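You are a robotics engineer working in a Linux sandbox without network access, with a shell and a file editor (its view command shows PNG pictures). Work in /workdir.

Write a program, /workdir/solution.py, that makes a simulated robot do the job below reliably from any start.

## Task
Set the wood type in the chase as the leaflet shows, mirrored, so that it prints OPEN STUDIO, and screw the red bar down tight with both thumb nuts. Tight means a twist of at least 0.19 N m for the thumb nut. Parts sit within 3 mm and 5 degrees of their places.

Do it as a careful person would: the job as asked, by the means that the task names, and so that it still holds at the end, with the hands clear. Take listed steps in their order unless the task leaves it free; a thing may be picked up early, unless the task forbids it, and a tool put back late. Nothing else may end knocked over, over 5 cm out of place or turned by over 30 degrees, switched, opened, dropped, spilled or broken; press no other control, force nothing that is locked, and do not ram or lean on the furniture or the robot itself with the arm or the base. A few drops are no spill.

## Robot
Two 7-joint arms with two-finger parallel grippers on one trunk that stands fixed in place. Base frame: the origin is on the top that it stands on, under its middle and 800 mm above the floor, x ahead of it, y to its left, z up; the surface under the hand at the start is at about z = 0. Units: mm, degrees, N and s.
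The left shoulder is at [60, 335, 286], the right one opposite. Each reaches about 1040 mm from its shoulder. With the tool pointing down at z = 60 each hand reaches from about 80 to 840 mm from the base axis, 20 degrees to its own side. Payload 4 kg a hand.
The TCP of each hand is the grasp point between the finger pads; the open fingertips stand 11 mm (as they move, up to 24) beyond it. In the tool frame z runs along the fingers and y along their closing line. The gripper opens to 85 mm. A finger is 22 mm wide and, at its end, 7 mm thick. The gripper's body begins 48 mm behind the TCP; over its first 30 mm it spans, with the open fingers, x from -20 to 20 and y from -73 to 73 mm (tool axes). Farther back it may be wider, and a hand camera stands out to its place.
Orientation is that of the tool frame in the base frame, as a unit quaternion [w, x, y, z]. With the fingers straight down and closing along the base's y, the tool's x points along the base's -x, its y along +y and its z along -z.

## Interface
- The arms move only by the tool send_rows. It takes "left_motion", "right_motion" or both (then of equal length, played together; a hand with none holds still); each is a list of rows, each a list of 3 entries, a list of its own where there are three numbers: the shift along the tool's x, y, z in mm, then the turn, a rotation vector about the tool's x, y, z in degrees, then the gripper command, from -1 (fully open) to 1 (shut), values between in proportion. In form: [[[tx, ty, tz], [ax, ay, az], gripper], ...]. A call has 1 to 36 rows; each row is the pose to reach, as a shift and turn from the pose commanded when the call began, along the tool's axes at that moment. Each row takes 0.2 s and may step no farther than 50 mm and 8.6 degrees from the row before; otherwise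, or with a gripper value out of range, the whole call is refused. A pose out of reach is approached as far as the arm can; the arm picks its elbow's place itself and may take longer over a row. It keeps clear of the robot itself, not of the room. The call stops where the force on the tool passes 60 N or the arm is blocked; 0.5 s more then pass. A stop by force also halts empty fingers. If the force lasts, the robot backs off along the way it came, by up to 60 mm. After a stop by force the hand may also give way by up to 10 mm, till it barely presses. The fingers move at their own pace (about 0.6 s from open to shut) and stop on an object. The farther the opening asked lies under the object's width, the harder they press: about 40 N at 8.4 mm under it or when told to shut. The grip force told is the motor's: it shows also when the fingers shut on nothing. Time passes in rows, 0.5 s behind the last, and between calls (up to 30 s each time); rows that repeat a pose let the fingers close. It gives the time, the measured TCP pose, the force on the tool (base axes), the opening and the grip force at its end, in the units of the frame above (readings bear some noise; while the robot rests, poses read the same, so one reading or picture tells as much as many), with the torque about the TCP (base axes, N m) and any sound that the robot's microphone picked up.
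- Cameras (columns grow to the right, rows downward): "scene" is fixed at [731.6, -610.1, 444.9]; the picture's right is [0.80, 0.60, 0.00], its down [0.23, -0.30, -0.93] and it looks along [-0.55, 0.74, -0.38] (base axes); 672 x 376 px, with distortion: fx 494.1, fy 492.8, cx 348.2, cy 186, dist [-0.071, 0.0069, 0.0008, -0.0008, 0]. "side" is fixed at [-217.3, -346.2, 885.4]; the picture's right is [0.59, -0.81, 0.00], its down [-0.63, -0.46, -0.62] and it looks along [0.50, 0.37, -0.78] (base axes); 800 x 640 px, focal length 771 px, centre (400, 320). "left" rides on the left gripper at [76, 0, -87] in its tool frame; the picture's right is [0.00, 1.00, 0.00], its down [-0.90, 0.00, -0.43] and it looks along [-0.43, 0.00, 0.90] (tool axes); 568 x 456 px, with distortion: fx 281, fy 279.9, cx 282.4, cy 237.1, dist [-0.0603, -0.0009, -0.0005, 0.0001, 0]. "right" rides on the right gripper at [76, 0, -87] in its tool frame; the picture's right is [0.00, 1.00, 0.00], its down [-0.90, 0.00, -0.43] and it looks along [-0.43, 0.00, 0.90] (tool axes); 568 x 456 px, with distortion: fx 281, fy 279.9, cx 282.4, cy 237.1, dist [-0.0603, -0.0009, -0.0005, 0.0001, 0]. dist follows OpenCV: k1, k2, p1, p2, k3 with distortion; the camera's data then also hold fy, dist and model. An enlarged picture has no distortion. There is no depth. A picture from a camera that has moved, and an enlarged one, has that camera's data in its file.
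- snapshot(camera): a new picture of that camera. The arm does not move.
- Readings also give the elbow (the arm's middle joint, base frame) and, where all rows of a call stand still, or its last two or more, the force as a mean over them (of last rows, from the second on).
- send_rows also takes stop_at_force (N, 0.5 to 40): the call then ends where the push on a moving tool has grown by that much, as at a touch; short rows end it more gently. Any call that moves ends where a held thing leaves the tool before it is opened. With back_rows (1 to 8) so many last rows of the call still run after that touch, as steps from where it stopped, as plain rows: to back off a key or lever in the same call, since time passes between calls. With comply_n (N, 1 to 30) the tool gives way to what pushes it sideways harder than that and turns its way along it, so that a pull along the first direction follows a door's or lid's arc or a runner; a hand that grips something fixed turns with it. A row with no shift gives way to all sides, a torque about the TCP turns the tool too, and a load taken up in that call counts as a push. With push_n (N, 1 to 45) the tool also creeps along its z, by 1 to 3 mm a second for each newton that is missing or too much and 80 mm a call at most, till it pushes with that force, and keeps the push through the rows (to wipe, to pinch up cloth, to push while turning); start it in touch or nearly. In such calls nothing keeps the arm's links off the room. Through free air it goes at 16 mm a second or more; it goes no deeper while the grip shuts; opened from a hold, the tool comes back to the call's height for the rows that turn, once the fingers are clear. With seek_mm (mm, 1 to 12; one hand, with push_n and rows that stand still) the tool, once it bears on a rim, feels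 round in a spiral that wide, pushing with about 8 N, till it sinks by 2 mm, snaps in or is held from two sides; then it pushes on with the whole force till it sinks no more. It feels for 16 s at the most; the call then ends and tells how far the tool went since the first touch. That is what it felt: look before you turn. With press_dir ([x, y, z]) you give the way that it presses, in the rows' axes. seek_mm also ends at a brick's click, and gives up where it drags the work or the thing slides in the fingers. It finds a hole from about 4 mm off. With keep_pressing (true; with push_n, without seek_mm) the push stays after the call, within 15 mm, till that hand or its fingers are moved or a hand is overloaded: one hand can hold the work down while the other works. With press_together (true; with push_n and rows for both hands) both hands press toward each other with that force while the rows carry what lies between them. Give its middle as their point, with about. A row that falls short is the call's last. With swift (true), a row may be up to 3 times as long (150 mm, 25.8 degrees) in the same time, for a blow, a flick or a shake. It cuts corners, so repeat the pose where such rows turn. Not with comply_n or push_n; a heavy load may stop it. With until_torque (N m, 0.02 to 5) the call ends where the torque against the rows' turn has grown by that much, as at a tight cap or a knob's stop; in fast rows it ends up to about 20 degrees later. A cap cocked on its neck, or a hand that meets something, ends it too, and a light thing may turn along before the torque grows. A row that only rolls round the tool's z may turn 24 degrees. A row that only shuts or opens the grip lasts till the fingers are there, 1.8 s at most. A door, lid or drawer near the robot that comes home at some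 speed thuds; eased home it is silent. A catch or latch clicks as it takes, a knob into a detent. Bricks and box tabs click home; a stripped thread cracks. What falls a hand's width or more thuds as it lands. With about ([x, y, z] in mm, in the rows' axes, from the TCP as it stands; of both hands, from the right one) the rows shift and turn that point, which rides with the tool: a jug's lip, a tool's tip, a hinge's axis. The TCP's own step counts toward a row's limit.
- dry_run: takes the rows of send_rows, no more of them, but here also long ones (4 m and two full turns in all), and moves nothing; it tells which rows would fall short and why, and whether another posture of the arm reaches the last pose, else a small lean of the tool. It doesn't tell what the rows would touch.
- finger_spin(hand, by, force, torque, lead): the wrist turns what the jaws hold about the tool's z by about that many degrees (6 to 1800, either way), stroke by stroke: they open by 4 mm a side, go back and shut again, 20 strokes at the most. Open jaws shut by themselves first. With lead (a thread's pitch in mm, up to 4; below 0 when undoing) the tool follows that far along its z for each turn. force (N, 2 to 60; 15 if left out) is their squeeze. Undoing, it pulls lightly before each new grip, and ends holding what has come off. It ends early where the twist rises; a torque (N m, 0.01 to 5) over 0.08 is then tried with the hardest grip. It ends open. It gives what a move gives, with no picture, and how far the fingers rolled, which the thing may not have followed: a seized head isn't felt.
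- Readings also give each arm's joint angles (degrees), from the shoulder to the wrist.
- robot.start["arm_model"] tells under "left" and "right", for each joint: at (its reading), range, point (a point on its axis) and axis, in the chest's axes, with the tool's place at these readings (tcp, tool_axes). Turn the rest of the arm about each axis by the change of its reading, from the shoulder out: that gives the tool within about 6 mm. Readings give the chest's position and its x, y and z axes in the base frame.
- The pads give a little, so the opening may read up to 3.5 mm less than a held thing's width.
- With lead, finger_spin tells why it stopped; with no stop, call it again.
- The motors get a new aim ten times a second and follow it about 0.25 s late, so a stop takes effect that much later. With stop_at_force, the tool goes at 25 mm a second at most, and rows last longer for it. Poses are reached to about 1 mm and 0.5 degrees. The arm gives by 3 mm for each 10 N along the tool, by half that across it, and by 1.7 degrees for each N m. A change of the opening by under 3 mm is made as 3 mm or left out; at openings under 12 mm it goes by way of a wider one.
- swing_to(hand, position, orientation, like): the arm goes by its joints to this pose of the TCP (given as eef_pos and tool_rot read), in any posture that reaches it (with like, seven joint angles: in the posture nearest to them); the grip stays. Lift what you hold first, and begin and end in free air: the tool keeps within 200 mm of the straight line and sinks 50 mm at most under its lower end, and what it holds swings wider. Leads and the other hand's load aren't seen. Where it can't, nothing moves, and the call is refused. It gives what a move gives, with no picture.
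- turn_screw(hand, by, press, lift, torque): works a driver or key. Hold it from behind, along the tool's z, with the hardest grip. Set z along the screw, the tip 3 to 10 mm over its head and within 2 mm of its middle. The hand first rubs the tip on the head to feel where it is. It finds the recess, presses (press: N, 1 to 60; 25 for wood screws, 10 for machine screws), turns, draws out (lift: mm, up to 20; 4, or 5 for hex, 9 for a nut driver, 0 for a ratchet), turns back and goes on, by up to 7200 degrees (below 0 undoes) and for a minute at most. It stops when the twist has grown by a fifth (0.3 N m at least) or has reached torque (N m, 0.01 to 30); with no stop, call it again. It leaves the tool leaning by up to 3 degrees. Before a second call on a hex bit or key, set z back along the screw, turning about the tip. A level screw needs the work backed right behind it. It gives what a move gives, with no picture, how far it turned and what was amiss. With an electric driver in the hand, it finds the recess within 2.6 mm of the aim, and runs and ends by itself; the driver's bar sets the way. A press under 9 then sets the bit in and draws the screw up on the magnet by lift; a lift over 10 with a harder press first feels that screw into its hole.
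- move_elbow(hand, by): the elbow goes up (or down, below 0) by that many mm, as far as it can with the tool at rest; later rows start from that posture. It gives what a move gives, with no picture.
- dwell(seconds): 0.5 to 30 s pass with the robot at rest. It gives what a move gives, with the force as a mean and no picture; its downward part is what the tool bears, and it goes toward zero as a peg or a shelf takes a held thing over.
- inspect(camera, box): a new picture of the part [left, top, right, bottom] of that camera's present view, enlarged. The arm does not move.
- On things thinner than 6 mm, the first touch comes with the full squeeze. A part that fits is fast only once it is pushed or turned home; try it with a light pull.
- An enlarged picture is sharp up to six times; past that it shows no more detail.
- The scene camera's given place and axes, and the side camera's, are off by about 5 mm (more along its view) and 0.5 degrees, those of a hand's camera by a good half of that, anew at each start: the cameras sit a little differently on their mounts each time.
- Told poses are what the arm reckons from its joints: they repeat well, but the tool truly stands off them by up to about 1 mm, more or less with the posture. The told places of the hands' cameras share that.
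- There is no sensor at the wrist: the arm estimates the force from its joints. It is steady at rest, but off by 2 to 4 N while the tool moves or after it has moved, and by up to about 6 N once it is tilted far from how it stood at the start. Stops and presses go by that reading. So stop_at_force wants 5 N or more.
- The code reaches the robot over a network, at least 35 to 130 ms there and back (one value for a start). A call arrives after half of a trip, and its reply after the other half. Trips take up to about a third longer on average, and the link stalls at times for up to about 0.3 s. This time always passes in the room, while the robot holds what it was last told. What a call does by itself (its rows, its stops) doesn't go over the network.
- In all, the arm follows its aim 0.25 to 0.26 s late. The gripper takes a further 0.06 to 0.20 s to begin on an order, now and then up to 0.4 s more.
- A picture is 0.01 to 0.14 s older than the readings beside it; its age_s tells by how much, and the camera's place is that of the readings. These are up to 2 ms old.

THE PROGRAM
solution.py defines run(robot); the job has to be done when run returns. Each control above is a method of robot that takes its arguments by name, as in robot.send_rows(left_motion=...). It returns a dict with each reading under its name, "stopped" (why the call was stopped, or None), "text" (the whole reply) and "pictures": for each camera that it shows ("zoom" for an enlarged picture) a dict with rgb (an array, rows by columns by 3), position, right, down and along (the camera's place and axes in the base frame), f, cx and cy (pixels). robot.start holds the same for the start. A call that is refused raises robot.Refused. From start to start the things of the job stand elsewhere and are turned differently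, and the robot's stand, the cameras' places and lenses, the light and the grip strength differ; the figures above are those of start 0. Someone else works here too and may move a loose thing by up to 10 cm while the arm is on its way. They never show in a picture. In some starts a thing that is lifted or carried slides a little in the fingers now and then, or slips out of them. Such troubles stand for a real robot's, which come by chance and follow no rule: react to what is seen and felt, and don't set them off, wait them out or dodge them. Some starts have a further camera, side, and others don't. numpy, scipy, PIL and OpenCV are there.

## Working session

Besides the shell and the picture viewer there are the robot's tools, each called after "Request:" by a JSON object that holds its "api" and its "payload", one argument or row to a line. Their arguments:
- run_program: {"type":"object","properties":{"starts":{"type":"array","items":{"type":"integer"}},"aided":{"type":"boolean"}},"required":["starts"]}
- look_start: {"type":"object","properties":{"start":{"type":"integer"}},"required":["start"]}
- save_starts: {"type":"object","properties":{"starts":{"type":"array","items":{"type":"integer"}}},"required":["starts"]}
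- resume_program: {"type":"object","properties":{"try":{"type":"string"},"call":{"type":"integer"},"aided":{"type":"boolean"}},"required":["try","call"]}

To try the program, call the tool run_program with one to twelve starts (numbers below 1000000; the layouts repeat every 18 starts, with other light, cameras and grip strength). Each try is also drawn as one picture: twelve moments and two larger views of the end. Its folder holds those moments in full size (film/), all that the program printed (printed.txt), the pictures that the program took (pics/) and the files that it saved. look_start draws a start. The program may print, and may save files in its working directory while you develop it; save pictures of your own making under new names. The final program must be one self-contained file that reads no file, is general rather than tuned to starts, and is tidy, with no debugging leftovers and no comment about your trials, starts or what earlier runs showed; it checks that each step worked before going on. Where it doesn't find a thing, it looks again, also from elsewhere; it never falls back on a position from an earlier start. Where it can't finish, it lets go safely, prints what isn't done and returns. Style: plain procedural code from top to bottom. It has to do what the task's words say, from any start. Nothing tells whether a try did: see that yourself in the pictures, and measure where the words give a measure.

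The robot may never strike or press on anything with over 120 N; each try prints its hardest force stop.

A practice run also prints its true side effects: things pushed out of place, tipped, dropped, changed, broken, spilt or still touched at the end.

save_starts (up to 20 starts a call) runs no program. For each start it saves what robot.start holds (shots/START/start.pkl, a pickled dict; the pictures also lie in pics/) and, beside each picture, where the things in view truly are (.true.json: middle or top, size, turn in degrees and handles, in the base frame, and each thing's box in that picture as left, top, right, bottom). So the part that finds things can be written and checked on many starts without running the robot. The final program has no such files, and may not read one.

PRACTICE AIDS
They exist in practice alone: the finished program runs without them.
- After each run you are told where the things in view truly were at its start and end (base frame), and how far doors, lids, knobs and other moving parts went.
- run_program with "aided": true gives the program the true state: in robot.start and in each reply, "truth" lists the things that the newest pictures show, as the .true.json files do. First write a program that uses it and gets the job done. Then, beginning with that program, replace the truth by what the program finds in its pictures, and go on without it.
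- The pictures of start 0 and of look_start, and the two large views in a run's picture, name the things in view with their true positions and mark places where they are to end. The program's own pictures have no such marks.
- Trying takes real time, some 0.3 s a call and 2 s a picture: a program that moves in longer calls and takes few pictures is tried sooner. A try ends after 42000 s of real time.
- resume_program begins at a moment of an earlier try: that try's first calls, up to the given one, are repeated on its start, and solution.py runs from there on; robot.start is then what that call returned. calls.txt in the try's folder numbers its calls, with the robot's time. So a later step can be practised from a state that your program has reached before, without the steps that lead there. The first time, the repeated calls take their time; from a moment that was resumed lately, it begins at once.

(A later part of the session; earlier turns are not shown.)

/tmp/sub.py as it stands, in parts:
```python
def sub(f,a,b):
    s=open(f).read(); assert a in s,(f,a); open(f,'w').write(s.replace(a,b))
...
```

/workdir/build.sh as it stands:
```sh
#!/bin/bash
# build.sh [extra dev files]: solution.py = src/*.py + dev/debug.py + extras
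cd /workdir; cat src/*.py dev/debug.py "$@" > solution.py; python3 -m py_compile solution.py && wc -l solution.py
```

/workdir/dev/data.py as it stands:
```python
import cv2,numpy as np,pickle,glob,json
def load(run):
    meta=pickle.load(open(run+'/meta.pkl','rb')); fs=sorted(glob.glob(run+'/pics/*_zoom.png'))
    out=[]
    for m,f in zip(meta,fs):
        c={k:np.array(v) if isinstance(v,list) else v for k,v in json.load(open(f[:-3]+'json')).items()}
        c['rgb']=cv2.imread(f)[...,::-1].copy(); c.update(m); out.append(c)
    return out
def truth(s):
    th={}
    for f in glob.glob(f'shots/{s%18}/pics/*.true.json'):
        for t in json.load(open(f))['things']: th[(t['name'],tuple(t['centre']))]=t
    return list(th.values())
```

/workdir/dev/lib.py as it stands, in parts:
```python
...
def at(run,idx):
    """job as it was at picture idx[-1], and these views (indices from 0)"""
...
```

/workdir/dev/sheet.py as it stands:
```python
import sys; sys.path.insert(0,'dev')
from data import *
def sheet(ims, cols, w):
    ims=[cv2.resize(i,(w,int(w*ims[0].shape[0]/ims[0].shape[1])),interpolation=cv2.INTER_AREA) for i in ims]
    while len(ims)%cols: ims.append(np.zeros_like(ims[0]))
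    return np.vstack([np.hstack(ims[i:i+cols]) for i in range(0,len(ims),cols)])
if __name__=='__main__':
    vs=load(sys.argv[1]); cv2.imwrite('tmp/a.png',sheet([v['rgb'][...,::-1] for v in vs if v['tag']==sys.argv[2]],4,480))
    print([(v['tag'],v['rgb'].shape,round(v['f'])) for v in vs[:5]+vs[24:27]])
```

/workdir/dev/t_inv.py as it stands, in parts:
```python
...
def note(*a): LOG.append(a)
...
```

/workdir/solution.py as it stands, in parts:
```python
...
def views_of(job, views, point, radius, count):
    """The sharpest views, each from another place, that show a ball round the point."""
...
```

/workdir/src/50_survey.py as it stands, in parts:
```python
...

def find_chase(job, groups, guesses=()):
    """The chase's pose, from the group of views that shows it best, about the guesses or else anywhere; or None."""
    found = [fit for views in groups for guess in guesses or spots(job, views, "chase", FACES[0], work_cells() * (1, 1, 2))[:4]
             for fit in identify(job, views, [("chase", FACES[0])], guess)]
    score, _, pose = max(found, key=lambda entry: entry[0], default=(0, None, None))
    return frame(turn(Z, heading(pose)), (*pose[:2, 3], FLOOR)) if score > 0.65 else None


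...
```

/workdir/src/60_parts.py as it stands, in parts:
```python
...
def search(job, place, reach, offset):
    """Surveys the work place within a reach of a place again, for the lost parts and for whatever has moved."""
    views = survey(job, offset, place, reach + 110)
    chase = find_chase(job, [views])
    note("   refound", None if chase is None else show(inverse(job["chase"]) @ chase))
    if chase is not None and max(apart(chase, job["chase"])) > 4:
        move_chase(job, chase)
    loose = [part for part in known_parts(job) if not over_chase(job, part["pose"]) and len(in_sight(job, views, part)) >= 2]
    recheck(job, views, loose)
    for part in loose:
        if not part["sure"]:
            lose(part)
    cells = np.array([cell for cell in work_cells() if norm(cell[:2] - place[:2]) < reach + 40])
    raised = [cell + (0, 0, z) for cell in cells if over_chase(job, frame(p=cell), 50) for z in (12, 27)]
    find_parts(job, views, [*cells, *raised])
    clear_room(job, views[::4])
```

```bash
cd /workdir && cat src/80_hands.py; cat dev/lib.py dev/sub.py dev/mkresume.py dev/par2.sh dev/lg.sh
```

```text
# ---------------------------------------------------------------- handling

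def rise(job, hand, height=LIFT):
    straight(job, hand, shift(z=height) @ tool_pose(job, hand), 15)


def feel(job, hand, goal, force=7, step=3):
    """Moves slowly toward a pose till the tool meets something. Gives how far it stays short."""
    straight(job, hand, goal, step, stop_at_force=force)
    return apart(tool_pose(job, hand), goal)[0]


def reach_for(job, part, hand, grasp, opening):
    """Brings the open fingers round a part, after a last look at it. Tells whether they got there."""
    marks, others = MARKS[part["kind"]], screens(job, part)
    use(job, hand)
    if not go(job, hand, part["pose"] @ grasp @ shift(z=-HOVER), opening):
        return False
    views = [close_up(job, hand, part["pose"][:3, 3], view_radius(part["kind"]))]
    pose = refit(job, views, marks, part["pose"], others, LEVEL)
    note("   reach", part["kind"], hand, match(job, views, marks, pose, others), (pose - part["pose"])[:2, 3], opening)
    if match(job, views, marks, pose, others) < 0.5:
        return False
    part["pose"] = pose
    settle(job, hand, pose @ grasp @ shift(z=-HOVER))
    if feel(job, hand, pose @ grasp, 8, 5) > 1.5:
        straight(job, hand, pose @ grasp @ shift(z=-HOVER))
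        return False
    settle(job, hand, pose @ grasp)
    return True


def pick_up(job, part, hand, grasp, width, opening):
    """Grips a part and lifts it. Tells whether the fingers have shut on it."""
    if reach_for(job, part, hand, grasp, opening):
        set_fingers(job, hand, SHUT)
        note("   gripped", width, finger_gap(job, hand), job["reading"][hand + "_force"])
        if -4.5 < finger_gap(job, hand) - width < 2.5:
            job["held"] = {"hand": hand, "part": part, "kind": part["kind"], "pose": inverse(grasp), "width": width}
            lose(part)
            rise(job, hand)
            return True
        set_fingers(job, hand, opening)
        straight(job, hand, tool_pose(job, hand) @ shift(z=-HOVER))
    job["failed"].append((hand, part["pose"] @ grasp))
    return False


def holding(job):
    return finger_gap(job, job["held"]["hand"]) > job["held"]["width"] - 6


def load_pose(job):
    return tool_pose(job, job["held"]["hand"]) @ job["held"]["pose"]


def follow_load(job, view):
    """Fits anew how the part in the hand lies. It may slide and turn between the pads: the more, the less likely.

    Only edges count, since a face that is seen aslant takes on the colour of what it mirrors.
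    """
    held = job["held"]
    tool, marks = tool_pose(job, held["hand"]), MARKS[held["kind"]]
    marks, shifts = marks[marks[:, 15] == 0], np.array(list(product(range(-7, 8), range(-3, 4)))) @ tool[:3, :2].T
    guesses = []
    for z, angle in product((0, -3, 3, 6, 9), range(-24, 25, 4)):
        doubt = 0.03 + 0.05 * bool(z or angle) + 0.006 * abs(angle) + 0.002 * abs(z)
        score, guess = best_of(job, [view], marks, [tool @ twist((0, 0, z, 0, angle, 0)) @ held["pose"]], shifts, 0.7)
        guesses.append((doubt - score, doubt, guess))
    fits = []
    for _, doubt, guess in [(0, 0, load_pose(job)), *sorted(guesses, key=lambda entry: entry[0])[:3]]:
        pose = refine(job, [view], marks, guess, (), (0.1, 0.1, 0.7, 100, 0.7, 0.3), (1.5, 1, 0.7, 0.5), tool[:3, :3])
        fits.append((match(job, [view], marks, pose) - doubt, inverse(tool) @ pose))
    score, pose = max(fits, key=lambda fit: fit[0])
    note("   load", np.array([fit[0] for fit in fits]), show(pose @ inverse(held["pose"])))
    if score > 0.25:
        held["pose"] = pose


def look_ahead(job, goal):
    """From beside a goal, takes a look at the part in the hand and at what lies about the goal."""
    hand, radius = job["held"]["hand"], view_radius(job["held"]["kind"])
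    view = close_up(job, hand, (goal[:3, 3] + load_pose(job)[:3, 3]) / 2, radius + 10)
    follow_load(job, view)
    if over_chase(job, goal):
        half = np.array(SIZES[job["held"]["kind"]]) / 2 + 1
        view["solids"].append((load_pose(job), -half, half))
        follow_chase(job, [view])
        for part in contents(job):
            if in_sight(job, [view], part):
                marks, others = MARKS[part["kind"]], screens(job, part)
                fits = [refine(job, [view], marks, part["pose"], others, (0.5, 0.5, 100, 100, 100, 0.5), reaches)
                        for reaches in ((1, 0.7, 0.5), (4, 2.5, 1.5, 1, 0.7, 0.5))]
                scores = [match(job, [view], marks, pose, others) - doubt for pose, doubt in zip(fits, (0, 0.05))]
                if scores[1] > scores[0]: note("   neighbour", part["kind"], np.array(scores), show(inverse(part["pose"]) @ fits[1]))
                if max(scores) > 0.6:
                    part["pose"] = fits[np.argmax(scores)]


def choose_goal(job, slot, lay, margin):
    """Where the part in the hand goes: whether into its slot, and the tool's poses for that; or None."""
    held = job["held"]
    balls = obstacles(job, held["hand"])
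    for final, goals in goal_groups(job, held["part"], slot, lay):
        for goal in sorted(goals, key=lambda goal: apart(goal[0], load_pose(job))[1]):
            tools = lowering(job, held["hand"], balls, held, goal, final, margin)
            if tools is not None:
                return final, *tools
    return None


def let_go(job):
    """Opens the fingers a little and lifts them clear. The part is then thought to lie under where it was held."""
    held, pose = job["held"], load_pose(job)
    points = outline(held["kind"], pose)
    held["part"]["pose"] = shift(z=-max((points[:, 2] - ground(job, points)).min(), 0)) @ pose
    if not holding(job):
        note("   SLIPPED", held["kind"], pose[:3, 3])
        lose(held["part"])
    job["held"] = None
    set_fingers(job, held["hand"], held["width"] + 6)
    rise(job, held["hand"])


def set_down_here(job):
    """Lowers the part in the hand till it touches, and lets it go."""
    hand, points = job["held"]["hand"], outline(job["held"]["kind"], load_pose(job))
    if holding(job):
        feel(job, hand, shift(z=-points[:, 2].min()) @ tool_pose(job, hand))
    let_go(job)


def lower(job, landing):
    """Lowers the part in the hand, taking aim just above the type's height. Tells whether it got all the way down."""
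    held = job["held"]
    hand, bottom = held["hand"], outline(held["kind"], landing @ held["pose"])[:, 2].min()
    entry = shift(z=FLOOR + SIZES["O"][2] + 3 - bottom) @ landing
    if not straight(job, hand, shift(z=LIFT) @ landing) or feel(job, hand, entry, step=5) > 2.5:
        return False
    settle(job, hand, entry)
    short = feel(job, hand, landing, step=2.5)
    note("   landing", held["kind"], (tool_pose(job, hand) - landing)[:3, 3], job["reading"][hand + "_force"])
    return short < 2.5


def put_down(job, slot):
    """Carries the part in the hand into its slot, or else to open ground. Tells whether it is a nut, held on its stud."""
    hand, lay = job["held"]["hand"], load_pose(job)
    for attempt, aside in enumerate([(0, 0), (0, 0), (0.5, 0.6), (-0.5, -0.6), (0, 0), (0, 0), (0, 0)]):
        if attempt == 4 and slot is not None:
            slot = None
            reopen(job)
        aim = choose_goal(job, slot, lay, 1) if holding(job) else None
        if aim is None:
            break
        above = shift(z=LIFT) @ aim[1]
        if not any(holding(job) and go(job, hand, frame(p=-back * above[:3, 0] * (1, 1, 0)) @ above) for back in (45, 0)):
            slot = None
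            continue
        look_ahead(job, aim[1] @ job["held"]["pose"])
        way = choose_goal(job, slot, lay, 0.5)
        if way is None or max(apart(way[1], aim[1])) > 25:
            continue
        final, landing, release = way
        if lower(job, shift(*aside) @ landing) and holding(job):
            if final and job["held"]["kind"] == "nut":
                return True
            if final:
                feel(job, hand, shift(*aside, tool_pose(job, hand)[2, 3] - landing[2, 3]) @ release, 15)
            let_go(job)
            return False
        if holding(job):
            job["room"] = job["room"] if final else np.vstack([job["room"], (*load_pose(job)[:2, 3], 15)])
            rise(job, hand, above[2, 3] - tool_pose(job, hand)[2, 3])
    if holding(job):
        go(job, hand, lay @ inverse(job["held"]["pose"]))
    set_down_here(job)
    return False


def spin(job, hand, part, slot):
    """Screws down the nut between the fingers, by four turns or till it is tight, and lifts the fingers clear."""
    before = tool_pose(job, hand)
    job["reading"] = job["robot"].finger_spin(hand=hand, by=1500, force=15, torque=TIGHT, lead=PITCH)
    sunk = before[2, 3] - tool_pose(job, hand)[2, 3]
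    note("   spin", job["reading"]["stopped"], job["reading"].get("fingers rolled"), job["reading"].get("sound"), sunk)
    slot["tight"] = "rose to the torque" in (job["reading"]["stopped"] or "")
    part.update(pose=shift(z=-sunk) @ part["pose"], sure=False)
    set_fingers(job, hand, SIZES["nut"][0] + 14)
    rise(job, hand)
    go(job, hand, shift(z=LIFT) @ before)


def move(job, part, slot):
    """Takes a part toward its slot, or with no slot out of the way. Tells whether there was a way to try."""
    way = plan(job, part, slot)
    if way is not None and pick_up(job, part, *way) and put_down(job, slot):
        part["pose"], job["held"] = load_pose(job), None
        spin(job, way[0], part, slot)
    return way is not None


def free_pose(job, poses, opening, but=None):
    """A hand and one of the poses, such that the hand can come down into it; the hand at work first. Or None."""
    for hand in sorted(HANDS, key=lambda hand: tool_pose(job, hand)[2, 3]):
        balls = obstacles(job, hand, but)
        for T in sorted(poses, key=lambda T: apart(T, tool_pose(job, hand))[1]):
            if all(posture(job, hand, S) is not None and clearance(job, balls, S, hand_boxes(opening)) > 1
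                   for S in (T, T @ shift(z=-20), T @ shift(z=-HOVER))):
                return hand, T
    return None


def point_at(job, part, tips, yaw):
    """Brings shut fingers to 4 mm above the first of some points at a part that they can reach. Gives the hand, or None."""
    for tip in tips:
        way = free_pose(job, [frame(turn(Z, yaw + more) @ DOWN, tip) @ shift(z=-finger_tip(SHUT)) for more in (0, 180)], SHUT, part)
        if way is not None:
            hand, start = way[0], shift(z=4) @ way[1]
            use(job, hand)
            if go(job, hand, shift(z=HOVER) @ start, SHUT):
                settle(job, hand, shift(z=HOVER) @ start)
                if feel(job, hand, start, 7, 5) < 2:
                    settle(job, hand, start)
                    return hand
                rise(job, hand)
            break
    return None


def nudge(job, hand, offset):
    """Moves the tool gently by an offset, or till it meets something."""
    short = feel(job, hand, frame(p=offset) @ tool_pose(job, hand), 6, 1)
    note("   stroke", offset, short, job["reading"][hand + "_force"])


def top_of(part, place):
    """The point on top of a part at which a fingertip comes down over a place."""
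    points = outline(part["kind"], part["pose"])
    distances = norm(points[:, :2] - place[:2], axis=1)
    return (*place[:2], points[distances < distances.min() + 11, 2].max())


def push(job, part, direction, travel):
    """Pushes a part in the chase home with shut fingers: down on its highest end, or from behind."""
    points, middle = outline(part["kind"], part["pose"]), part["pose"][:3, 3]
    if direction[2] < 0:
        tips = [top_of(part, middle + k * (points[points[:, 2].argmax()] - middle)) for k in (0.75, 0.6, 0)]
        hand, legs = point_at(job, part, tips, heading(job["chase"])), [(travel + 7) * direction]
    else:
        back = ((middle - points) @ direction).max() + 3
        gap = back - SIZES[part["kind"]][np.abs(direction @ part["pose"][:3, :3]).argmax()] / 2
        tip = (*(middle - (back + 11) * direction)[:2], FLOOR + 4)
        hand = point_at(job, part, [tip], np.degrees(np.arctan2(direction[1], direction[0])))
        legs = [-4 * Z, (gap + travel + 1) * direction, -5 * direction]
    if hand is not None:
        for leg in legs:
            nudge(job, hand, leg)
        rise(job, hand)
        part.update(pose=frame(p=travel * direction) @ part["pose"], sure=False)


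def drag(job, part):
    """Draws a part a little toward the most open side, with shut fingers pressing on its top."""
    things = KDTree(standing_things(job, part, 1)[:, :2])
    points, middle = outline(part["kind"], part["pose"]), part["pose"][:3, 3]
    yaw = max(range(0, 360, 15), key=lambda yaw: sum(
        things.query((points + way * turn(Z, yaw) @ X)[:, :2])[0].min() for way in (5, 15, 25)))
    direction = turn(Z, yaw) @ X
    hand = point_at(job, part, [top_of(part, middle + ahead * direction) for ahead in (0, 3, 6, 9)], yaw + 90)
    if hand is not None:
        nudge(job, hand, -9 * Z)
        send(job, hand, [tool_pose(job, hand)] * 5, push_n=8)
        straight(job, hand, frame(p=25 * direction) @ tool_pose(job, hand), 1.5, push_n=8)
        rise(job, hand)
        part.update(pose=frame(p=20 * direction) @ part["pose"], sure=False)


def screw(job, part, slot):
    """Puts the fingers round a nut that sits on its stud, and screws it on."""
    place, width = part["pose"][:3, 3], SIZES["nut"][0]
    part["pose"] = frame(p=place)
    poses = [frame(turn(Z, yaw) @ DOWN, place - 2.5 * Z) @ shift(z=-finger_tip(width)) for yaw in range(0, 360, 45)]
    way = free_pose(job, poses, width + 10, part)
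    if way is not None and reach_for(job, part, way[0], inverse(part["pose"]) @ way[1], width + 10):
        spin(job, way[0], part, slot)
import glob,sys,time,pickle,json
sys.path.insert(0,'/workdir/dev')
for _f in sorted(glob.glob('/workdir/src/*.py')): exec(compile(open(_f).read(),_f,'exec'))
np.set_printoptions(precision=2,suppress=True,linewidth=200)
from data import load,truth
from sheet import sheet
RUNS={int(r.split('start')[1]):r for r in glob.glob('/workdir/runs/01[012]_start*')}
def kind_of(name):
    if name.startswith('letter'): return name.split()[1].upper()
    return name.split()[-1]
_MARKS=MARKS
def offline(s):
    job=dict(marks=_MARKS,mounts={h:np.eye(4) for h in HANDS})
    views=[]
    for p in load(RUNS[s]):
        v=make_view(p,p['hand'],p['tool'],p['opening']); v['rgb']=p['rgb']; v['tag']=p['tag']; v['q']=p['q']; v['tool']=p['tool']; views.append(v)
    return job,views
def true_chase(s):
    c=[t for t in truth(s) if 'strip' in t['name']][0]['centre']; return shift(c[0]-63-68.5,c[1],12)
def true_pose(t): return frame(turn(Z,t['yaw']),t['centre'])
def overlay(job,v,things,k=1,solids=[]):
    im=cv2.resize(v['rgb'][...,::-1],None,fx=k,fy=k,interpolation=cv2.INTER_CUBIC)
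    for kind,pose in things:
        m=shown_marks(job,v,job['marks'][kind],pose,solids); m=m[m[:,15]==0]
        for p in pixels(v,apply(inverse(camera(job,v))@pose,m[:,:3])): cv2.circle(im,tuple((((p+.5)*k-.5)*16).astype(int)),12,(0,255,0),-1,cv2.LINE_AA,4)
    return im
def crop(job,v,im,P,half,size=300):
    k=im.shape[1]/v['rgb'].shape[1]; c=apply(inverse(camera(job,v)),P); u=(pixels(v,c)+.5)*k; r=half*v['f']/c[2]*k
    return cv2.warpAffine(im,np.array([[2*r/size,0,u[0]-r],[0,2*r/size,u[1]-r]]),(size,size),flags=cv2.INTER_LINEAR|cv2.WARP_INVERSE_MAP)
CELLS=grid(600,64)+(280,20,0); CELLS=CELLS[abs(CELLS[:,0]-280)<270]
VERBOSE=[False]
def note(*a):
    if VERBOSE[0]: print(*[round(float(x),2) if isinstance(x,(float,np.floating)) else x for x in a],flush=True)
def show(T): return np.r_[T[:3,3],turn_vector(T[:3,:3])]
KINDS=[*LINES[0],*LINES[1],'strip','bar','nut','nut']
def from_run(run,upto=None):
    """job (state at the last picture) and views of a run"""
    data=load(run); last=data[-1 if upto is None else upto]; s=int(run.split('start')[1])
    start=pickle.load(open('/workdir/shots/%d/start.pkl'%(s%18),'rb'))
    class R: pass
    R.start=start
    job=dict(marks=_MARKS,mounts=last['mounts'],chase=last['chase'],parts=[dict(kind=k,pose=None,sure=False) for k in KINDS],false=[],held=None,robot=R,reading=start,room=np.zeros((0,3)))
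    views=[]
    for p in data:
        v=make_view(p,p['hand'],p['tool'],p['opening']); v.update({k:p[k] for k in ('rgb','tag','q','tool','parts','held','chase')}); views.append(v)
        for y in (-335,335): v['solids'].append((frame(p=(60,y,286)),-np.r_[42,42,286],np.full(3,42)))
    return job,views,s
def true_parts(s):
    out=[]
    for t in truth(s):
        k=kind_of(t['name']) if 'centre' in t else None
        if k in KINDS: out.append((k,np.array(t['centre']),t['yaw']))
    return out
_META={}
def at(run,idx):
    """job as it was at picture idx[-1], and these views (indices from 0)"""
    if run not in _META: _META[run]=pickle.load(open(run+'/meta.pkl','rb')),sorted(glob.glob(run+'/pics/*_zoom.png'),key=lambda f:int(f.split('/')[-1].split('_')[0]))
    meta,fs=_META[run]; last=meta[idx[-1]]; s=int(run.split('start')[1])
    start=pickle.load(open('/workdir/shots/%d/start.pkl'%(s%18),'rb'))
    class R: pass
    R.start=start
    job=dict(marks=_MARKS,mounts=last['mounts'],chase=last['chase'],board=last.get('board',last['chase']),parts=[dict(p) for p in last['parts']],false=[],failed=[],held=last['held'] and dict(last['held']),robot=R,reading=dict(start),room=np.float64(next((m['room'] for m in meta[idx[-1]::-1] if m.get('room') is not None),np.zeros((0,3)))),slots=make_slots())
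    q=Rotation.from_matrix(last['tool'][:3,:3]).as_quat(); h=last['hand']
    job['reading'].update({h+'_eef_pos':last['tool'][:3,3],h+'_tool_rot':[q[3],*q[:3]],h+'_finger_gap':last['opening'],**{a+'_joint angles':last['q'][a] for a in HANDS}})
    views=[]
    for i in idx:
        p={k:np.array(v) if isinstance(v,list) else v for k,v in json.load(open(fs[i][:-3]+'json')).items()}; p['rgb']=cv2.imread(fs[i])[...,::-1].copy(); m=meta[i]
        v=make_view(p,m['hand'],m['tool'],m['opening']); v.update(rgb=p['rgb'],tool=m['tool'],tag=m['tag']); views.append(v)
    return job,views
SURVEYS=[r for r in sorted(glob.glob('/workdir/runs/01[4-9]_start*')+glob.glob('/workdir/runs/02[3-9]_start*')+glob.glob('/workdir/runs/0[3-9]?_start*')) if len(glob.glob(r+'/pics/*_zoom.png'))>56 and glob.glob(r+'/meta.pkl')]
def surveyed(run):
    """calibrated job without parts, the first survey's views, and the true parts"""
    at(run,[0]); meta=_META[run][0]; n=next(i for i,m in enumerate(meta) if m['tag']=='close')
    k=next((i for i,m in enumerate(meta) if any(p['pose'] is not None for p in m['parts'])),len(meta)-1)
    job,_=at(run,[k]); _,views=at(run,list(range(n))); del _META[run]
    job['parts']=[dict(kind=k,pose=None,sure=False,place=None) for k in KINDS]
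    for v in views:
        del v['rgb']
        for y in (-335,335): v['solids'].append((frame(p=(60,y,286)),-np.r_[42,42,286],np.full(3,42)))
    return job,views,true_parts(int(run.split('start')[1])%18)
def sub(f,a,b):
    s=open(f).read(); assert a in s,(f,a); open(f,'w').write(s.replace(a,b))
def cut(f,a,b,new):
    s=open(f).read(); i=s.index(a); j=s.index(b,i) if b else len(s); open(f,'w').write(s[:i]+new+s[j:])
"""mkresume.py run idx [python to edit job]: builds solution.py that goes on from the state at picture idx"""
exec(open('/workdir/dev/lib.py').read())
import base64,zlib,os
run,idx=sys.argv[1],int(sys.argv[2]); job,_=at(run,[idx]); st=job['robot'].start
m=_META[run][0][0]; p={k:np.array(v) if isinstance(v,list) else v for k,v in json.load(open(_META[run][1][0][:-3]+'json')).items()}
own=pickle.load(open('/workdir/shots/%s/start.pkl'%run.split('start')[1],'rb'))
start={'arm_model':own['arm_model'],'pictures':{h:{k:v for k,v in own['pictures'][h].items() if k!='rgb'} for h in HANDS}}
j0=dict(reading=own); lenses={h:inverse(tool_pose(j0,h))@camera_pose(own['pictures'][h]) for h in HANDS}
for slot in job['slots']: slot['done']=slot['kind']!='nut' and any(sits(job,p,slot) for p in job['parts'])
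S={k:job[k] for k in('slots','parts','chase','board','room','mounts')}; S.update(lenses=lenses,start=start)
open('tmp/res_state.py','w').write('''
import base64 as _b, zlib as _z
_S = _pickle.loads(_z.decompress(_b.b64decode(%r)))
class _Proxy:
    def __init__(self, robot): self._r, self.start = robot, _S["start"]
    def __getattr__(self, name): return getattr(self._r, name)
def run(robot):
    job = {**_S, "robot": _Proxy(robot), "reading": robot.dwell(seconds=0.5), "held": None, "false": [], "failed": []}
    job["opening"] = {h: min(finger_gap(job, h), 85) for h in HANDS}
    _JOB["job"] = job
%s
    note("result", fill_slots(job))
'''%(base64.b64encode(zlib.compress(pickle.dumps(S))),'\n'.join('    '+l for l in (sys.argv[3] if len(sys.argv)>3 else '').splitlines())))
os.system('./build.sh tmp/res_state.py')
#!/bin/bash
# usage: par2.sh script  (script gets 0 / 1: every other survey)
export OMP_NUM_THREADS=1 OPENBLAS_NUM_THREADS=1 OPENCV_FOR_THREADS_NUM=1
python3 $1 0 > /tmp/o1 2>&1 & python3 $1 1 > /tmp/o2 2>&1; wait; cat /tmp/o1 /tmp/o2
#!/bin/bash
# lg.sh run from-pattern lines [exclude]
awk "/$2/{f=1} f" runs/$1/log.txt | sed -E 's/ +/ /g; s/the force on the tool changed by as much as/force/; s/\[ /[/g; s/ \]/]/g' | grep -v -E "${4:- chase|recheck}" | cut -c1-150 | head -$3
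```

```bash
cd /workdir && python3 - <<'E'
exec(open('dev/sub.py').read())
sub('src/50_survey.py','''def find_chase(job, groups, guesses=()):''','''def find_chase(job, groups, guesses=(), least=0.65):''')
sub('src/50_survey.py','''if score > 0.65 else None''','''if score > least else None''')
sub('src/60_parts.py','''    chase = find_chase(job, [views])
    note(''','''    chase = find_chase(job, [views], [job["chase"]])
    if chase is None and len(views_of(job, views, job["chase"][:3, 3], 40, 3)) == 3:
        chase = find_chase(job, [views], least=0.75)
    note(''')
E
./build.sh; python3 -c "import ast;ast.parse(open('solution.py').read())"; cat dev/t_inv.py; time dev/par2.sh dev/t_inv.py
```

```text
1835 solution.py
exec(open('/workdir/dev/lib.py').read())
LOG=[]
def note(*a): LOG.append(a)
for run in SURVEYS[int(sys.argv[1])::2]:
    job,views,T=surveyed(run); LOG.clear()
    if job['chase'] is None: continue
    t=time.time(); find_parts(job,views,work_cells()); out=[]
    for (_,k,sc,p,sl) in LOG:
        kk,c,y=min(T,key=lambda x:norm(x[1]-p)+5*(x[0]!=k)); e=norm(c-p)
        if sc<0.8 or sl>4 or e>2.5 or kk!=k or k=='strip': out.append('%s %.2f'%(k[:3],sc)+(' <%d'%sl if sl>4 else '')+(' !!%s %.0f'%(kk,e) if e>2.5 or kk!=k else ''))
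    print(run[14:],int(run.split('start')[1])%18,'%ds'%(time.time()-t),'|'.join(out),'LOST' if lost_kinds(job) else '',*lost_kinds(job),flush=True)
014_start7 7 38s str 0.89|S 0.81 <14|nut 0.79 <44 
015_start29 11 37s str 0.94|S 0.78 <12 
016_start21 3 38s str 0.94|D 0.84 <12|E 0.78 <22|T 0.78 
016_start24 6 39s str 0.90|spa 0.82 <36|S 0.80 <15|spa 0.72 <15 !!bar 61 
016_start27 9 39s str 0.90|spa 0.86 <17|nut 0.84 <20 
016_start30 12 39s str 0.90 
017_start7 7 38s str 0.88|S 0.81 <14|nut 0.80 <44|spa 0.80 
018_start34 16 38s str 0.94|spa 0.83 <20 
018_start38 2 35s str 0.90|T 0.79 
018_start50 14 36s str 0.93|D 0.87 <18|T 0.75 <14 !!T 4 
023_start37 1 36s str 0.94|spa 0.84 <15|T 0.76 
023_start41 5 35s str 0.91|spa 0.79 <23 
023_start44 8 36s str 0.91|U 0.88 <16|T 0.87 <23|S 0.85 <25|nut 0.81 <42 
015_start18 0 63s str 0.93|O 0.78 <20|I 0.86 <90 
016_start19 1 39s str 0.93|spa 0.80 <15|T 0.80 
016_start23 5 38s str 0.91|spa 0.80 <23 
016_start26 8 39s str 0.89|U 0.87 <17|S 0.83 <23|nut 0.82 <42|T 0.77 <23 
016_start28 10 40s str 0.88|spa 0.84 <21|nut 0.80 <54 
016_start31 13 39s str 0.90|P 0.82 <20 
018_start33 15 39s str 0.91|spa 0.88 <16|I 0.77 !!I 3 
018_start35 17 37s str 0.94|nut 0.82 <40|T 0.81 <16 
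018_start40 4 59s str 0.91|D 0.84 <22|spa 0.82 <16|N 0.76 <28|T 0.78 <90 
023_start36 0 61s str 0.93|O 0.77 <21|I 0.89 <90 
023_start39 3 38s str 0.91|D 0.84 <12|E 0.80 <22|T 0.78 
023_start42 6 37s str 0.90|S 0.85 <14|spa 0.83 <31|spa 0.76 <15 !!spacer 4 
real	9m0.790s
user	17m10.806s
sys	0m0.846s
```

```bash
cd /workdir && dev/lg.sh 023_start39 "#18[0-9]\]" 24; grep -n -E "^ *8(3[6-9]|4[0-6])[ :.]" runs/023_start39/calls.txt | cut -c1-120; python3 dev/mkresume.py runs/023_start39 189
```

```text
[1490 #189] found nut 0.62 [290.11 428.6 9.95] 86
[1490 #189] nut step 3 [290.11 428.6 9.95]
[1506 #191] recognise nut as nut 0.72 0.57 [1.95 0.37 -0.52 7.53 -0. -76.66] 93
[1506 #191] plan nut staged 5.36 1
[1526 #192] reach nut right 0.53 [0.23 -2.1] 42
[1539 #192] gripped 26 0.0 [2.0, -1.8, -1.0]
[1542 #192] nut step 4 [291.91 426.91 11.2]
[1553 #194] recognise nut as nut 0.81 0.12 [3.76 -7.97 -13.38 -97.08 -15.08 57.92] 0
[1553 #194] plan nut staged 0.0 10
[1568 #195] reach nut left 0.6 [-0.17 -1.5] 42
[1581 #195] gripped 26 24.8 [2.2, -0.2, 0.0]
[1583 #195] send left stopped in row 5 (left hand): the held thing left the tool; the commanded p [] F [1.5, -1.3, 0.1] off 0.9 0.1
[1583 #195] SLIPPED nut [290.91 439.87 52.07]
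[1586 #195] nut step 5 None
[1593 #207] found nut 0.87 [289.14 441.56 3.73] 0
[1593 #207] nut step 6 [289.53 441.47 6.5]
[1602 #209] recognise nut as nut 0.82 0.82 [0.75 -0.22 0.23 -5.02 -8.51 24.37] 10
[1602 #209] plan nut staged 0.0 10
[1619 #210] reach nut left 0.61 [-0.31 -1.17] 42
[1632 #210] gripped 26 26.0 [1.0, 0.4, 0.7]
[1635 #211] load [0.72 0.55] [0.77 0.25 0.07 0. 0.06 0.04]
[1646 #211] landing nut [-0.34 0.13 0.4] [1.7, -0.9, 0.6]
[1649 #211] nut step 7 [349.72 280.09 15.53]
[1652 #213] recognise nut as nut 0.78 0.54 [-1.95 -1.54 -2.13 -7.83 11.82 153.3] 10
836:836 1488.3 s inspect
837:837 1490.2 s send_rows
838:838 1490.3 s inspect
839:839 1490.5 s inspect
840:840 1490.6 s inspect
841:841 1490.8 s inspect
842:842 1504.8 s send_rows
843:843 1504.9 s inspect
844:844 1506.5 s send_rows
845:845 1506.7 s inspect
846:846 1519.0 s send_rows
1847 solution.py
```

Request:
{"api": "resume_program", "payload": {
  "try": "023_start39",
  "call": 841
}}

```text
start 39: the program ran to its end; ended at 2156 s after 320 calls; force stops 0; side effects: none; picture: runs/025_start39/film.png
truly, at the start (base frame, mm): blank spacer middle [281.0, -110.0, 17.0], turned -90.0 degrees; letter o block middle [197.0, 310.0, 21.0], turned -90.0 degrees; letter p block middle [281.0, -46.0, 21.0], turned -90.0 degrees; letter e block middle [150.0, 253.0, 20.0], turned 117.0 degrees; letter n block middle [308.0, -174.0, 21.0], turned -16.0 degrees; blank spacer middle [26.0, -204.0, 8.0], turned -172.0 degrees; letter s block middle [218.0, -117.0, 21.0], turned 100.0 degrees; letter t block middle [280.0, 499.0, 12.0], turned -84.0 degrees; letter u block middle [400.0, -66.0, 21.0], turned -88.0 degrees; letter d block middle [241.0, -228.0, 17.0], turned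 -136.0 degrees; letter i block middle [276.0, 323.0, 21.0], turned -150.0 degrees; letter o block middle [218.0, 407.0, 21.0], turned 109.0 degrees; spacing strip middle [385.0, 100.0, 17.0], turned -90.0 degrees; red foot bar middle [367.0, 312.0, 14.0], turned -90.0 degrees; thumb nut middle [287.0, 408.0, 16.0], turned -176.0 degrees; thumb nut middle [364.0, -161.0, 16.0], turned 46.0 degrees
truly, at the end (base frame, mm): blank spacer middle [304.0, 27.0, 20.0], turned -90.0 degrees; letter o block middle [304.0, 56.0, 24.0], turned -90.0 degrees; letter p block middle [304.0, 88.0, 24.0], turned -90.0 degrees; letter e block middle [303.0, 118.0, 24.0], turned -90.0 degrees; letter n block middle [303.0, 147.0, 24.0], turned -90.0 degrees; blank spacer middle [303.0, 175.0, 20.0], turned -90.0 degrees; letter s block middle [249.0, 30.0, 24.0], turned 90.0 degrees; letter t block middle [248.0, 59.0, 24.0], turned -89.0 degrees; letter u block middle [248.0, 90.0, 24.0], turned -90.0 degrees; letter d block middle [248.0, 122.0, 24.0], turned -90.0 degrees; letter i block middle [248.0, 145.0, 24.0], turned 90.0 degrees; letter o block middle [248.0, 169.0, 24.0], turned 90.0 degrees; spacing strip middle [276.0, 101.0, 20.0], turned -90.0 degrees; red foot bar middle [203.0, 100.0, 16.0], turned -90.0 degrees; thumb nut middle [192.0, 145.0, 27.0], turned -120.0 degrees; thumb nut middle [192.0, 57.0, 27.0], turned 47.0 degrees
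```

```bash
cd /workdir && ./build.sh; dev/lg.sh 025_start39 "." 70; cat runs/025_start39/printed.txt | tail -3
```

```text
1835 solution.py
[1492 #0] nut step 1 [191.17 57.16 28.02]
[1496 #2] misfit [0.05 -0.06 0.33] 0.0
[1499 #3] reach nut left 0.83 [0.01 0.12] 36
[1523 #3] spin the twist at the wrist rose to the torque asked for 16.0 None 0.1
[1527 #3] nut step 2 [192.38 57.28 27.73]
[1531 #5] misfit [0. -0.16 0.17] 0.0
[1531 #5] nut step 1 [290.11 428.6 9.95]
[1539 #7] recognise nut as nut 0.75 0.39 [1.48 0.41 3.42 45.96 172.18 6.32] 90
[1539 #7] plan nut staged 4.2 1
[1555 #8] reach nut left 0.79 [-0.61 3.87] 42.0
[1568 #8] gripped 26.0 24.0 [2.6, -0.3, -1.8]
[1582 #8] send left ['left hand out of reach, approached as far as the arm can: row 32 (row 32: joint 7 at its end (1 is at the shoulder); short by 4.
[1584 #9] load [0.46 0.42 0.37 0.33] [-1.1 -0.72 0.03 -0. 0.01 -0.03]
[1594 #9] landing nut [0.38 0.42 2.09] [1.9, -3.1, 3.2]
[1598 #9] nut step 2 [390.53 60.44 15.57]
[1599 #9] no route left [374.2 59.4 79.2 -159.24 0.36 -83.67] [420. 570. 300. 127.28 -127.28 -0.] [41.5 65. -51.6 137.2 105.2 101.4 -175.3]
[1621 #11] recognise nut as nut 0.91 0.9 [-0. -0.01 0.28 -0. 0. -78.93] 0
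[1621 #11] plan nut final 0.0 4
[1632 #12] reach nut right 0.9 [-1.37 -1.01] 42
[1644 #12] gripped 26 26.0 [-0.7, -2.3, 1.5]
[1646 #12] send right stopped in row 5 (right hand): the held thing left the tool; the commanded [] F [-0.2, -2.2, 0.2] off 0.6 0.2
[1646 #12] SLIPPED nut [391.17 60.45 61.37]
[1648 #12] nut step 3 None
[1683 #40] refound [-0.84 0.06 0. 0. 0. -0.15]
[1683 #40] found nut 0.91 [391.84 59.7 15.5] 0
[1683 #40] nut step 4 [391.84 59.7 15.5]
[1690 #42] recognise nut as nut 0.9 0.9 [0. 0. 0. 0. 0. 0.] 0
[1690 #42] plan nut final 0.0 3
[1696 #43] reach nut right 0.9 [-1. -0.53] 42
[1709 #43] gripped 26 25.6 [-1.3, -3.5, 0.0]
[1712 #44] load [0.42 0.39 0.32 0.23] [0.11 0.22 -0.04 -0. -0. 0.07]
[1722 #44] landing nut [-0.08 -0.14 -0.09] [1.6, -0.7, -1.6]
[1746 #44] spin the grip shut on nothing 270.0 None -6.3
[1752 #44] nut step 5 [190.71 144.9 41.41]
[1768 #46] recognise nut as nut 0.36 0.06 [-10.08 0.59 1.15 51.91 74.75 54.94] 87
[1768 #46] nut step 6 None
[1798 #78] refound [-0.56 -0.33 0. 0. 0. 0.02]
[1798 #78] found nut 0.83 [126.12 163.64 6.5] 0
[1798 #78] nut step 7 [126.12 163.64 6.5]
[1806 #80] recognise nut as nut 0.88 0.86 [0.05 0.09 0.6 -0. -0. -16.15] 0
[1806 #80] plan nut final 0.0 10
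[1809 #81] reach nut right 0.88 [0.18 -0.45] 34
[1822 #81] gripped 26 25.2 [0.5, -2.8, -0.2]
[1825 #82] load [0.52 0.49 0.34 0.26] [0.62 0.74 -0.07 0. -0.11 -0.02]
[1825 #82] neighbour O [0.84 0.85] [0.5 0.66 0. -0. -0. -0.13]
[1835 #82] landing nut [0.15 0.47 0.24] [-1.0, -1.7, 0.7]
[1898 #82] spin None 930.0 None 3.5
[1908 #82] nut step 8 [192.19 145.7 31.94]
[1920 #84] misfit [-0.22 -0.21 5.14] 0.0
[1967 #112] refound [-0.51 -0.37 0. 0. 0. -0.01]
[1967 #112] nut step 9 [191.4 145.22 32.64]
[1979 #114] misfit [-0.22 -0.32 4.91] 0.0
[1990 #115] reach nut right 0.85 [0.57 0.25] 36
[2064 #115] spin None 920.0 None 2.8
[2075 #115] nut step 10 [191.84 145.42 29.61]
[2086 #117] misfit [-0.15 -0.24 1.51] 0.0
[2097 #118] reach nut right 0.84 [0.15 0.09] 36
[2139 #118] spin the twist at the wrist rose to the torque asked for 329.0 None 1.2
[2145 #118] nut step 11 [191.92 145.5 27.81]
[2156 #120] misfit [-0.12 -0.31 0.7] 0.0
[2156 #120] result True
```

View /workdir/runs/025_start39/film.png

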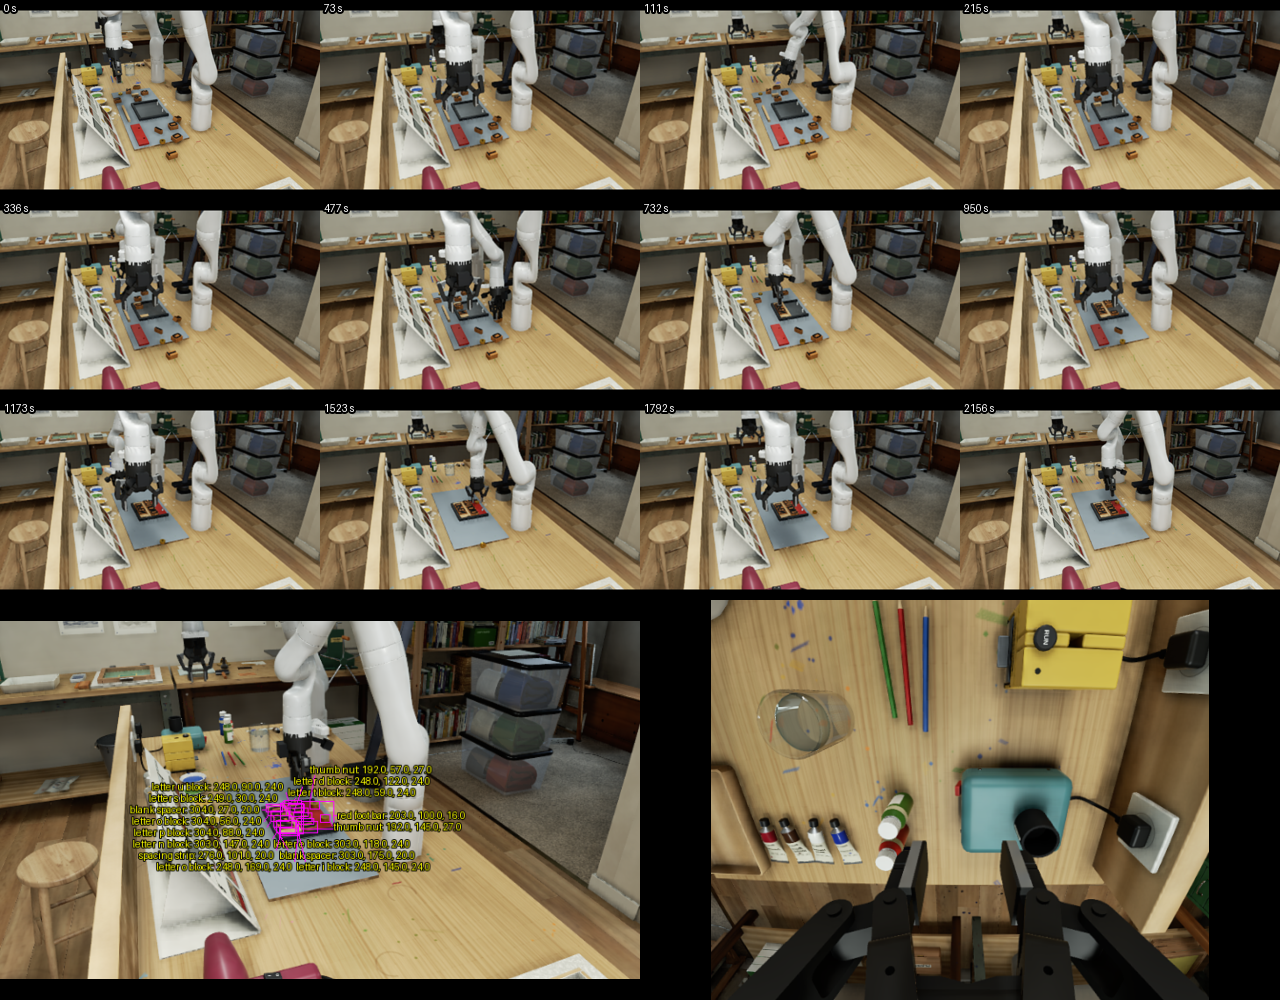

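```bash
cd /workdir; grep -h -B2 -E " spin " runs/0{17,18,23,25}*/log.txt runs/01[78]*/printed.txt 2>/dev/null | grep -A1 "landing nut" | grep -v "^--" | sed -E 's/ +/ /g' | cut -c1-120; grep -c SLIPPED runs/0{23,25}*/log.txt;  grep -h SLIPPED runs/0{23,25}*/log.txt runs/018*/printed.txt | sed -E 's/ +/ /g'
```

```text
[1916 #280] landing nut [-0.05 -0.17 -0.16] [2.7, 2.6, -2.5]
[1981 #280] spin None 950.0 None 2.5
[2189 #292] landing nut [ 0.3 0.11 -0.09] [2.4, 0.5, 0.2]
[2252 #292] spin None 930.0 None 4.0
[1019 #153] landing nut [-0.15 0.37 -0.58] [0.4, 0.5, 1.4]
[1081 #153] spin None 860.0 None 4.1
[1353 #169] landing nut [0.21 0.29 0.18] [-0.3, 0.1, -0.6]
[1416 #169] spin None 920.0 None 3.8
[1190 #161] landing nut [-0.67 -0.54 -0.61] [-2.0, -4.4, 0.8]
[1252 #161] spin None 880.0 None 2.1
[1691 #215] landing nut [-0.04 0.47 -0.13] [-1.0, -1.4, 0.0]
[1716 #215] spin the grip shut on nothing 300.0 None 1.2
[1823 #222] landing nut [-0.05 1.17 0.26] [0.1, -0.1, -0.2]
[1844 #222] spin the grip shut on nothing 210.0 None 0.7
[1901 #226] landing nut [-0.31 -0.26 -0.09] [-1.1, -2.0, 0.6]
[1924 #226] spin the grip shut on nothing 240.0 None 1.1
[1079 #251] landing nut [ 0.07 0.17 -0.34] [-0.4, 2.5, -2.9]
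[1142 #251] spin None 940.0 None 2.8
[1370 #263] landing nut [ 0.34 -0.24 -0.38] [-0.9, -0.2, -3.2]
[1431 #263] spin None 850.0 None 1.6
[924 #151] landing nut [-0.13 -0.69 -0.11] [0.6, -0.2, -0.7]
[987 #151] spin None 930.0 None 3.9
[1204 #164] landing nut [ 0.12 0.53 -0.68] [-0.7, -0.5, -0.6]
[1266 #164] spin None 880.0 None 3.1
[1722 #44] landing nut [-0.08 -0.14 -0.09] [1.6, -0.7, -1.6]
[1746 #44] spin the grip shut on nothing 270.0 None -6.3
[1835 #82] landing nut [0.15 0.47 0.24] [-1.0, -1.7, 0.7]
[1898 #82] spin None 930.0 None 3.5
[1089 #184] landing nut True 0.39 [ -64.79 -44.31 25.69 -0.26 0.12 -120.02] [-1.8, -0.5, -1.6]
[1153 #184] spin None , 0.867, -0.004]
[1386 #200] landing nut True 1.31 [-64.48 43.9 27.2 -0.02 0.06 150.28] [-1.6, 3.6, 3.1]
[1408 #200] spin the grip shut on nothing 1, 1.1, -2.2]
[1235 #175] landing nut [ 0.14 0.59 -1.16] [0.2, 0.4, -1.8]
[1297 #175] spin None 850.0 None 2.5
[1562 #229] landing nut [ 0.44 0.19 -0.41] [-2.4, 0.5, 1.7]
[1626 #229] spin None 1010.0 None 3.1
runs/023_start36/log.txt:2
runs/023_start37/log.txt:0
runs/023_start39/log.txt:3
runs/023_start41/log.txt:0
runs/023_start42/log.txt:0
runs/023_start44/log.txt:0
runs/025_start39/log.txt:1
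[2458 #301] SLIPPED nut [350.19 240.4 63.19]
[2536 #332] SLIPPED nut [189.62 105.92 80.27]
[1477 #173] SLIPPED nut [286.35 409.4 60.87]
[1583 #195] SLIPPED nut [290.91 439.87 52.07]
[2077 #235] SLIPPED nut [224.13 164.96 80.12]
[1646 #12] SLIPPED nut [391.17 60.45 61.37]
[521 #110] SLIPPED strip [385.43 0.23 62.31]
[1193 #171] SLIPPED nut [ 266.72 -188.52 74.37]
```

```bash
cd /workdir && cat > /tmp/v.py <<'E'
exec(open('/workdir/dev/lib.py').read())
run='runs/025_start39'; ims=[]
for i in (43,44,45,81):
    job,(v,)=at(run,[i]); ims.append(cv2.resize(v['rgb'][...,::-1],(568,456)))
cv2.imwrite('tmp/v.png',np.vstack([np.hstack(ims[:2]),np.hstack(ims[2:])]))
E
python3 /tmp/v.py; grep -E " (17[0-5][0-9])\.[0-9] s" runs/025_start39/calls.txt
```

```text
968 1703.1 s send_rows
969 1704.2 s send_rows
970 1705.2 s send_rows
971 1706.2 s send_rows
972 1707.2 s send_rows
973 1708.7 s send_rows
974 1710.3 s send_rows
975 1712.5 s send_rows
976 1712.7 s inspect
977 1714.2 s send_rows
978 1716.6 s send_rows
979 1717.7 s send_rows
980 1718.7 s send_rows
981 1719.7 s send_rows
982 1720.7 s send_rows
983 1722.3 s send_rows
984 1746.0 s finger_spin
985 1747.5 s send_rows
986 1749.1 s send_rows
987 1752.4 s send_rows
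988 1754.0 s move_elbow
989 1759.7 s send_rows
```

View /workdir/tmp/v.png

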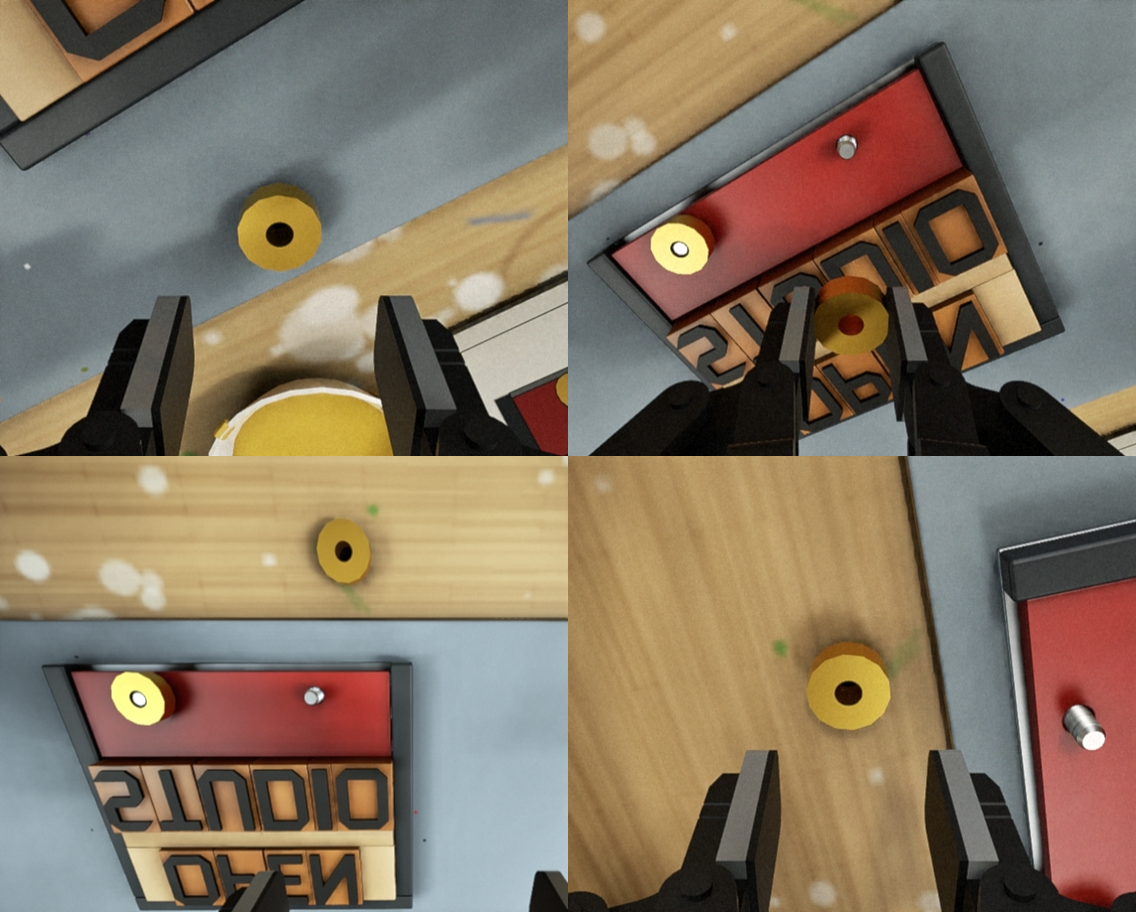

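```bash
cd /workdir && cp solution.py tmp/solution_full.py && cat > solution.py <<'E'
import numpy as np
def run(robot):
    def rep(r,t): print(t, r["time"], r["right_eef_pos"], r["right_finger_gap"], r["right_force"], r["stopped"], r.get("fingers rolled"), r.get("sound"))
    rep(robot.start,"start")
    r=robot.finger_spin(hand="right", by=1500, force=15, torque=0.28, lead=1.25); rep(r,"spin")
    print([l for l in r["text"].splitlines() if not l.startswith(("left_","chest"))])
    robot.inspect(camera="right", box=[170,190,398,373])
E
```

```text
(no output)
```

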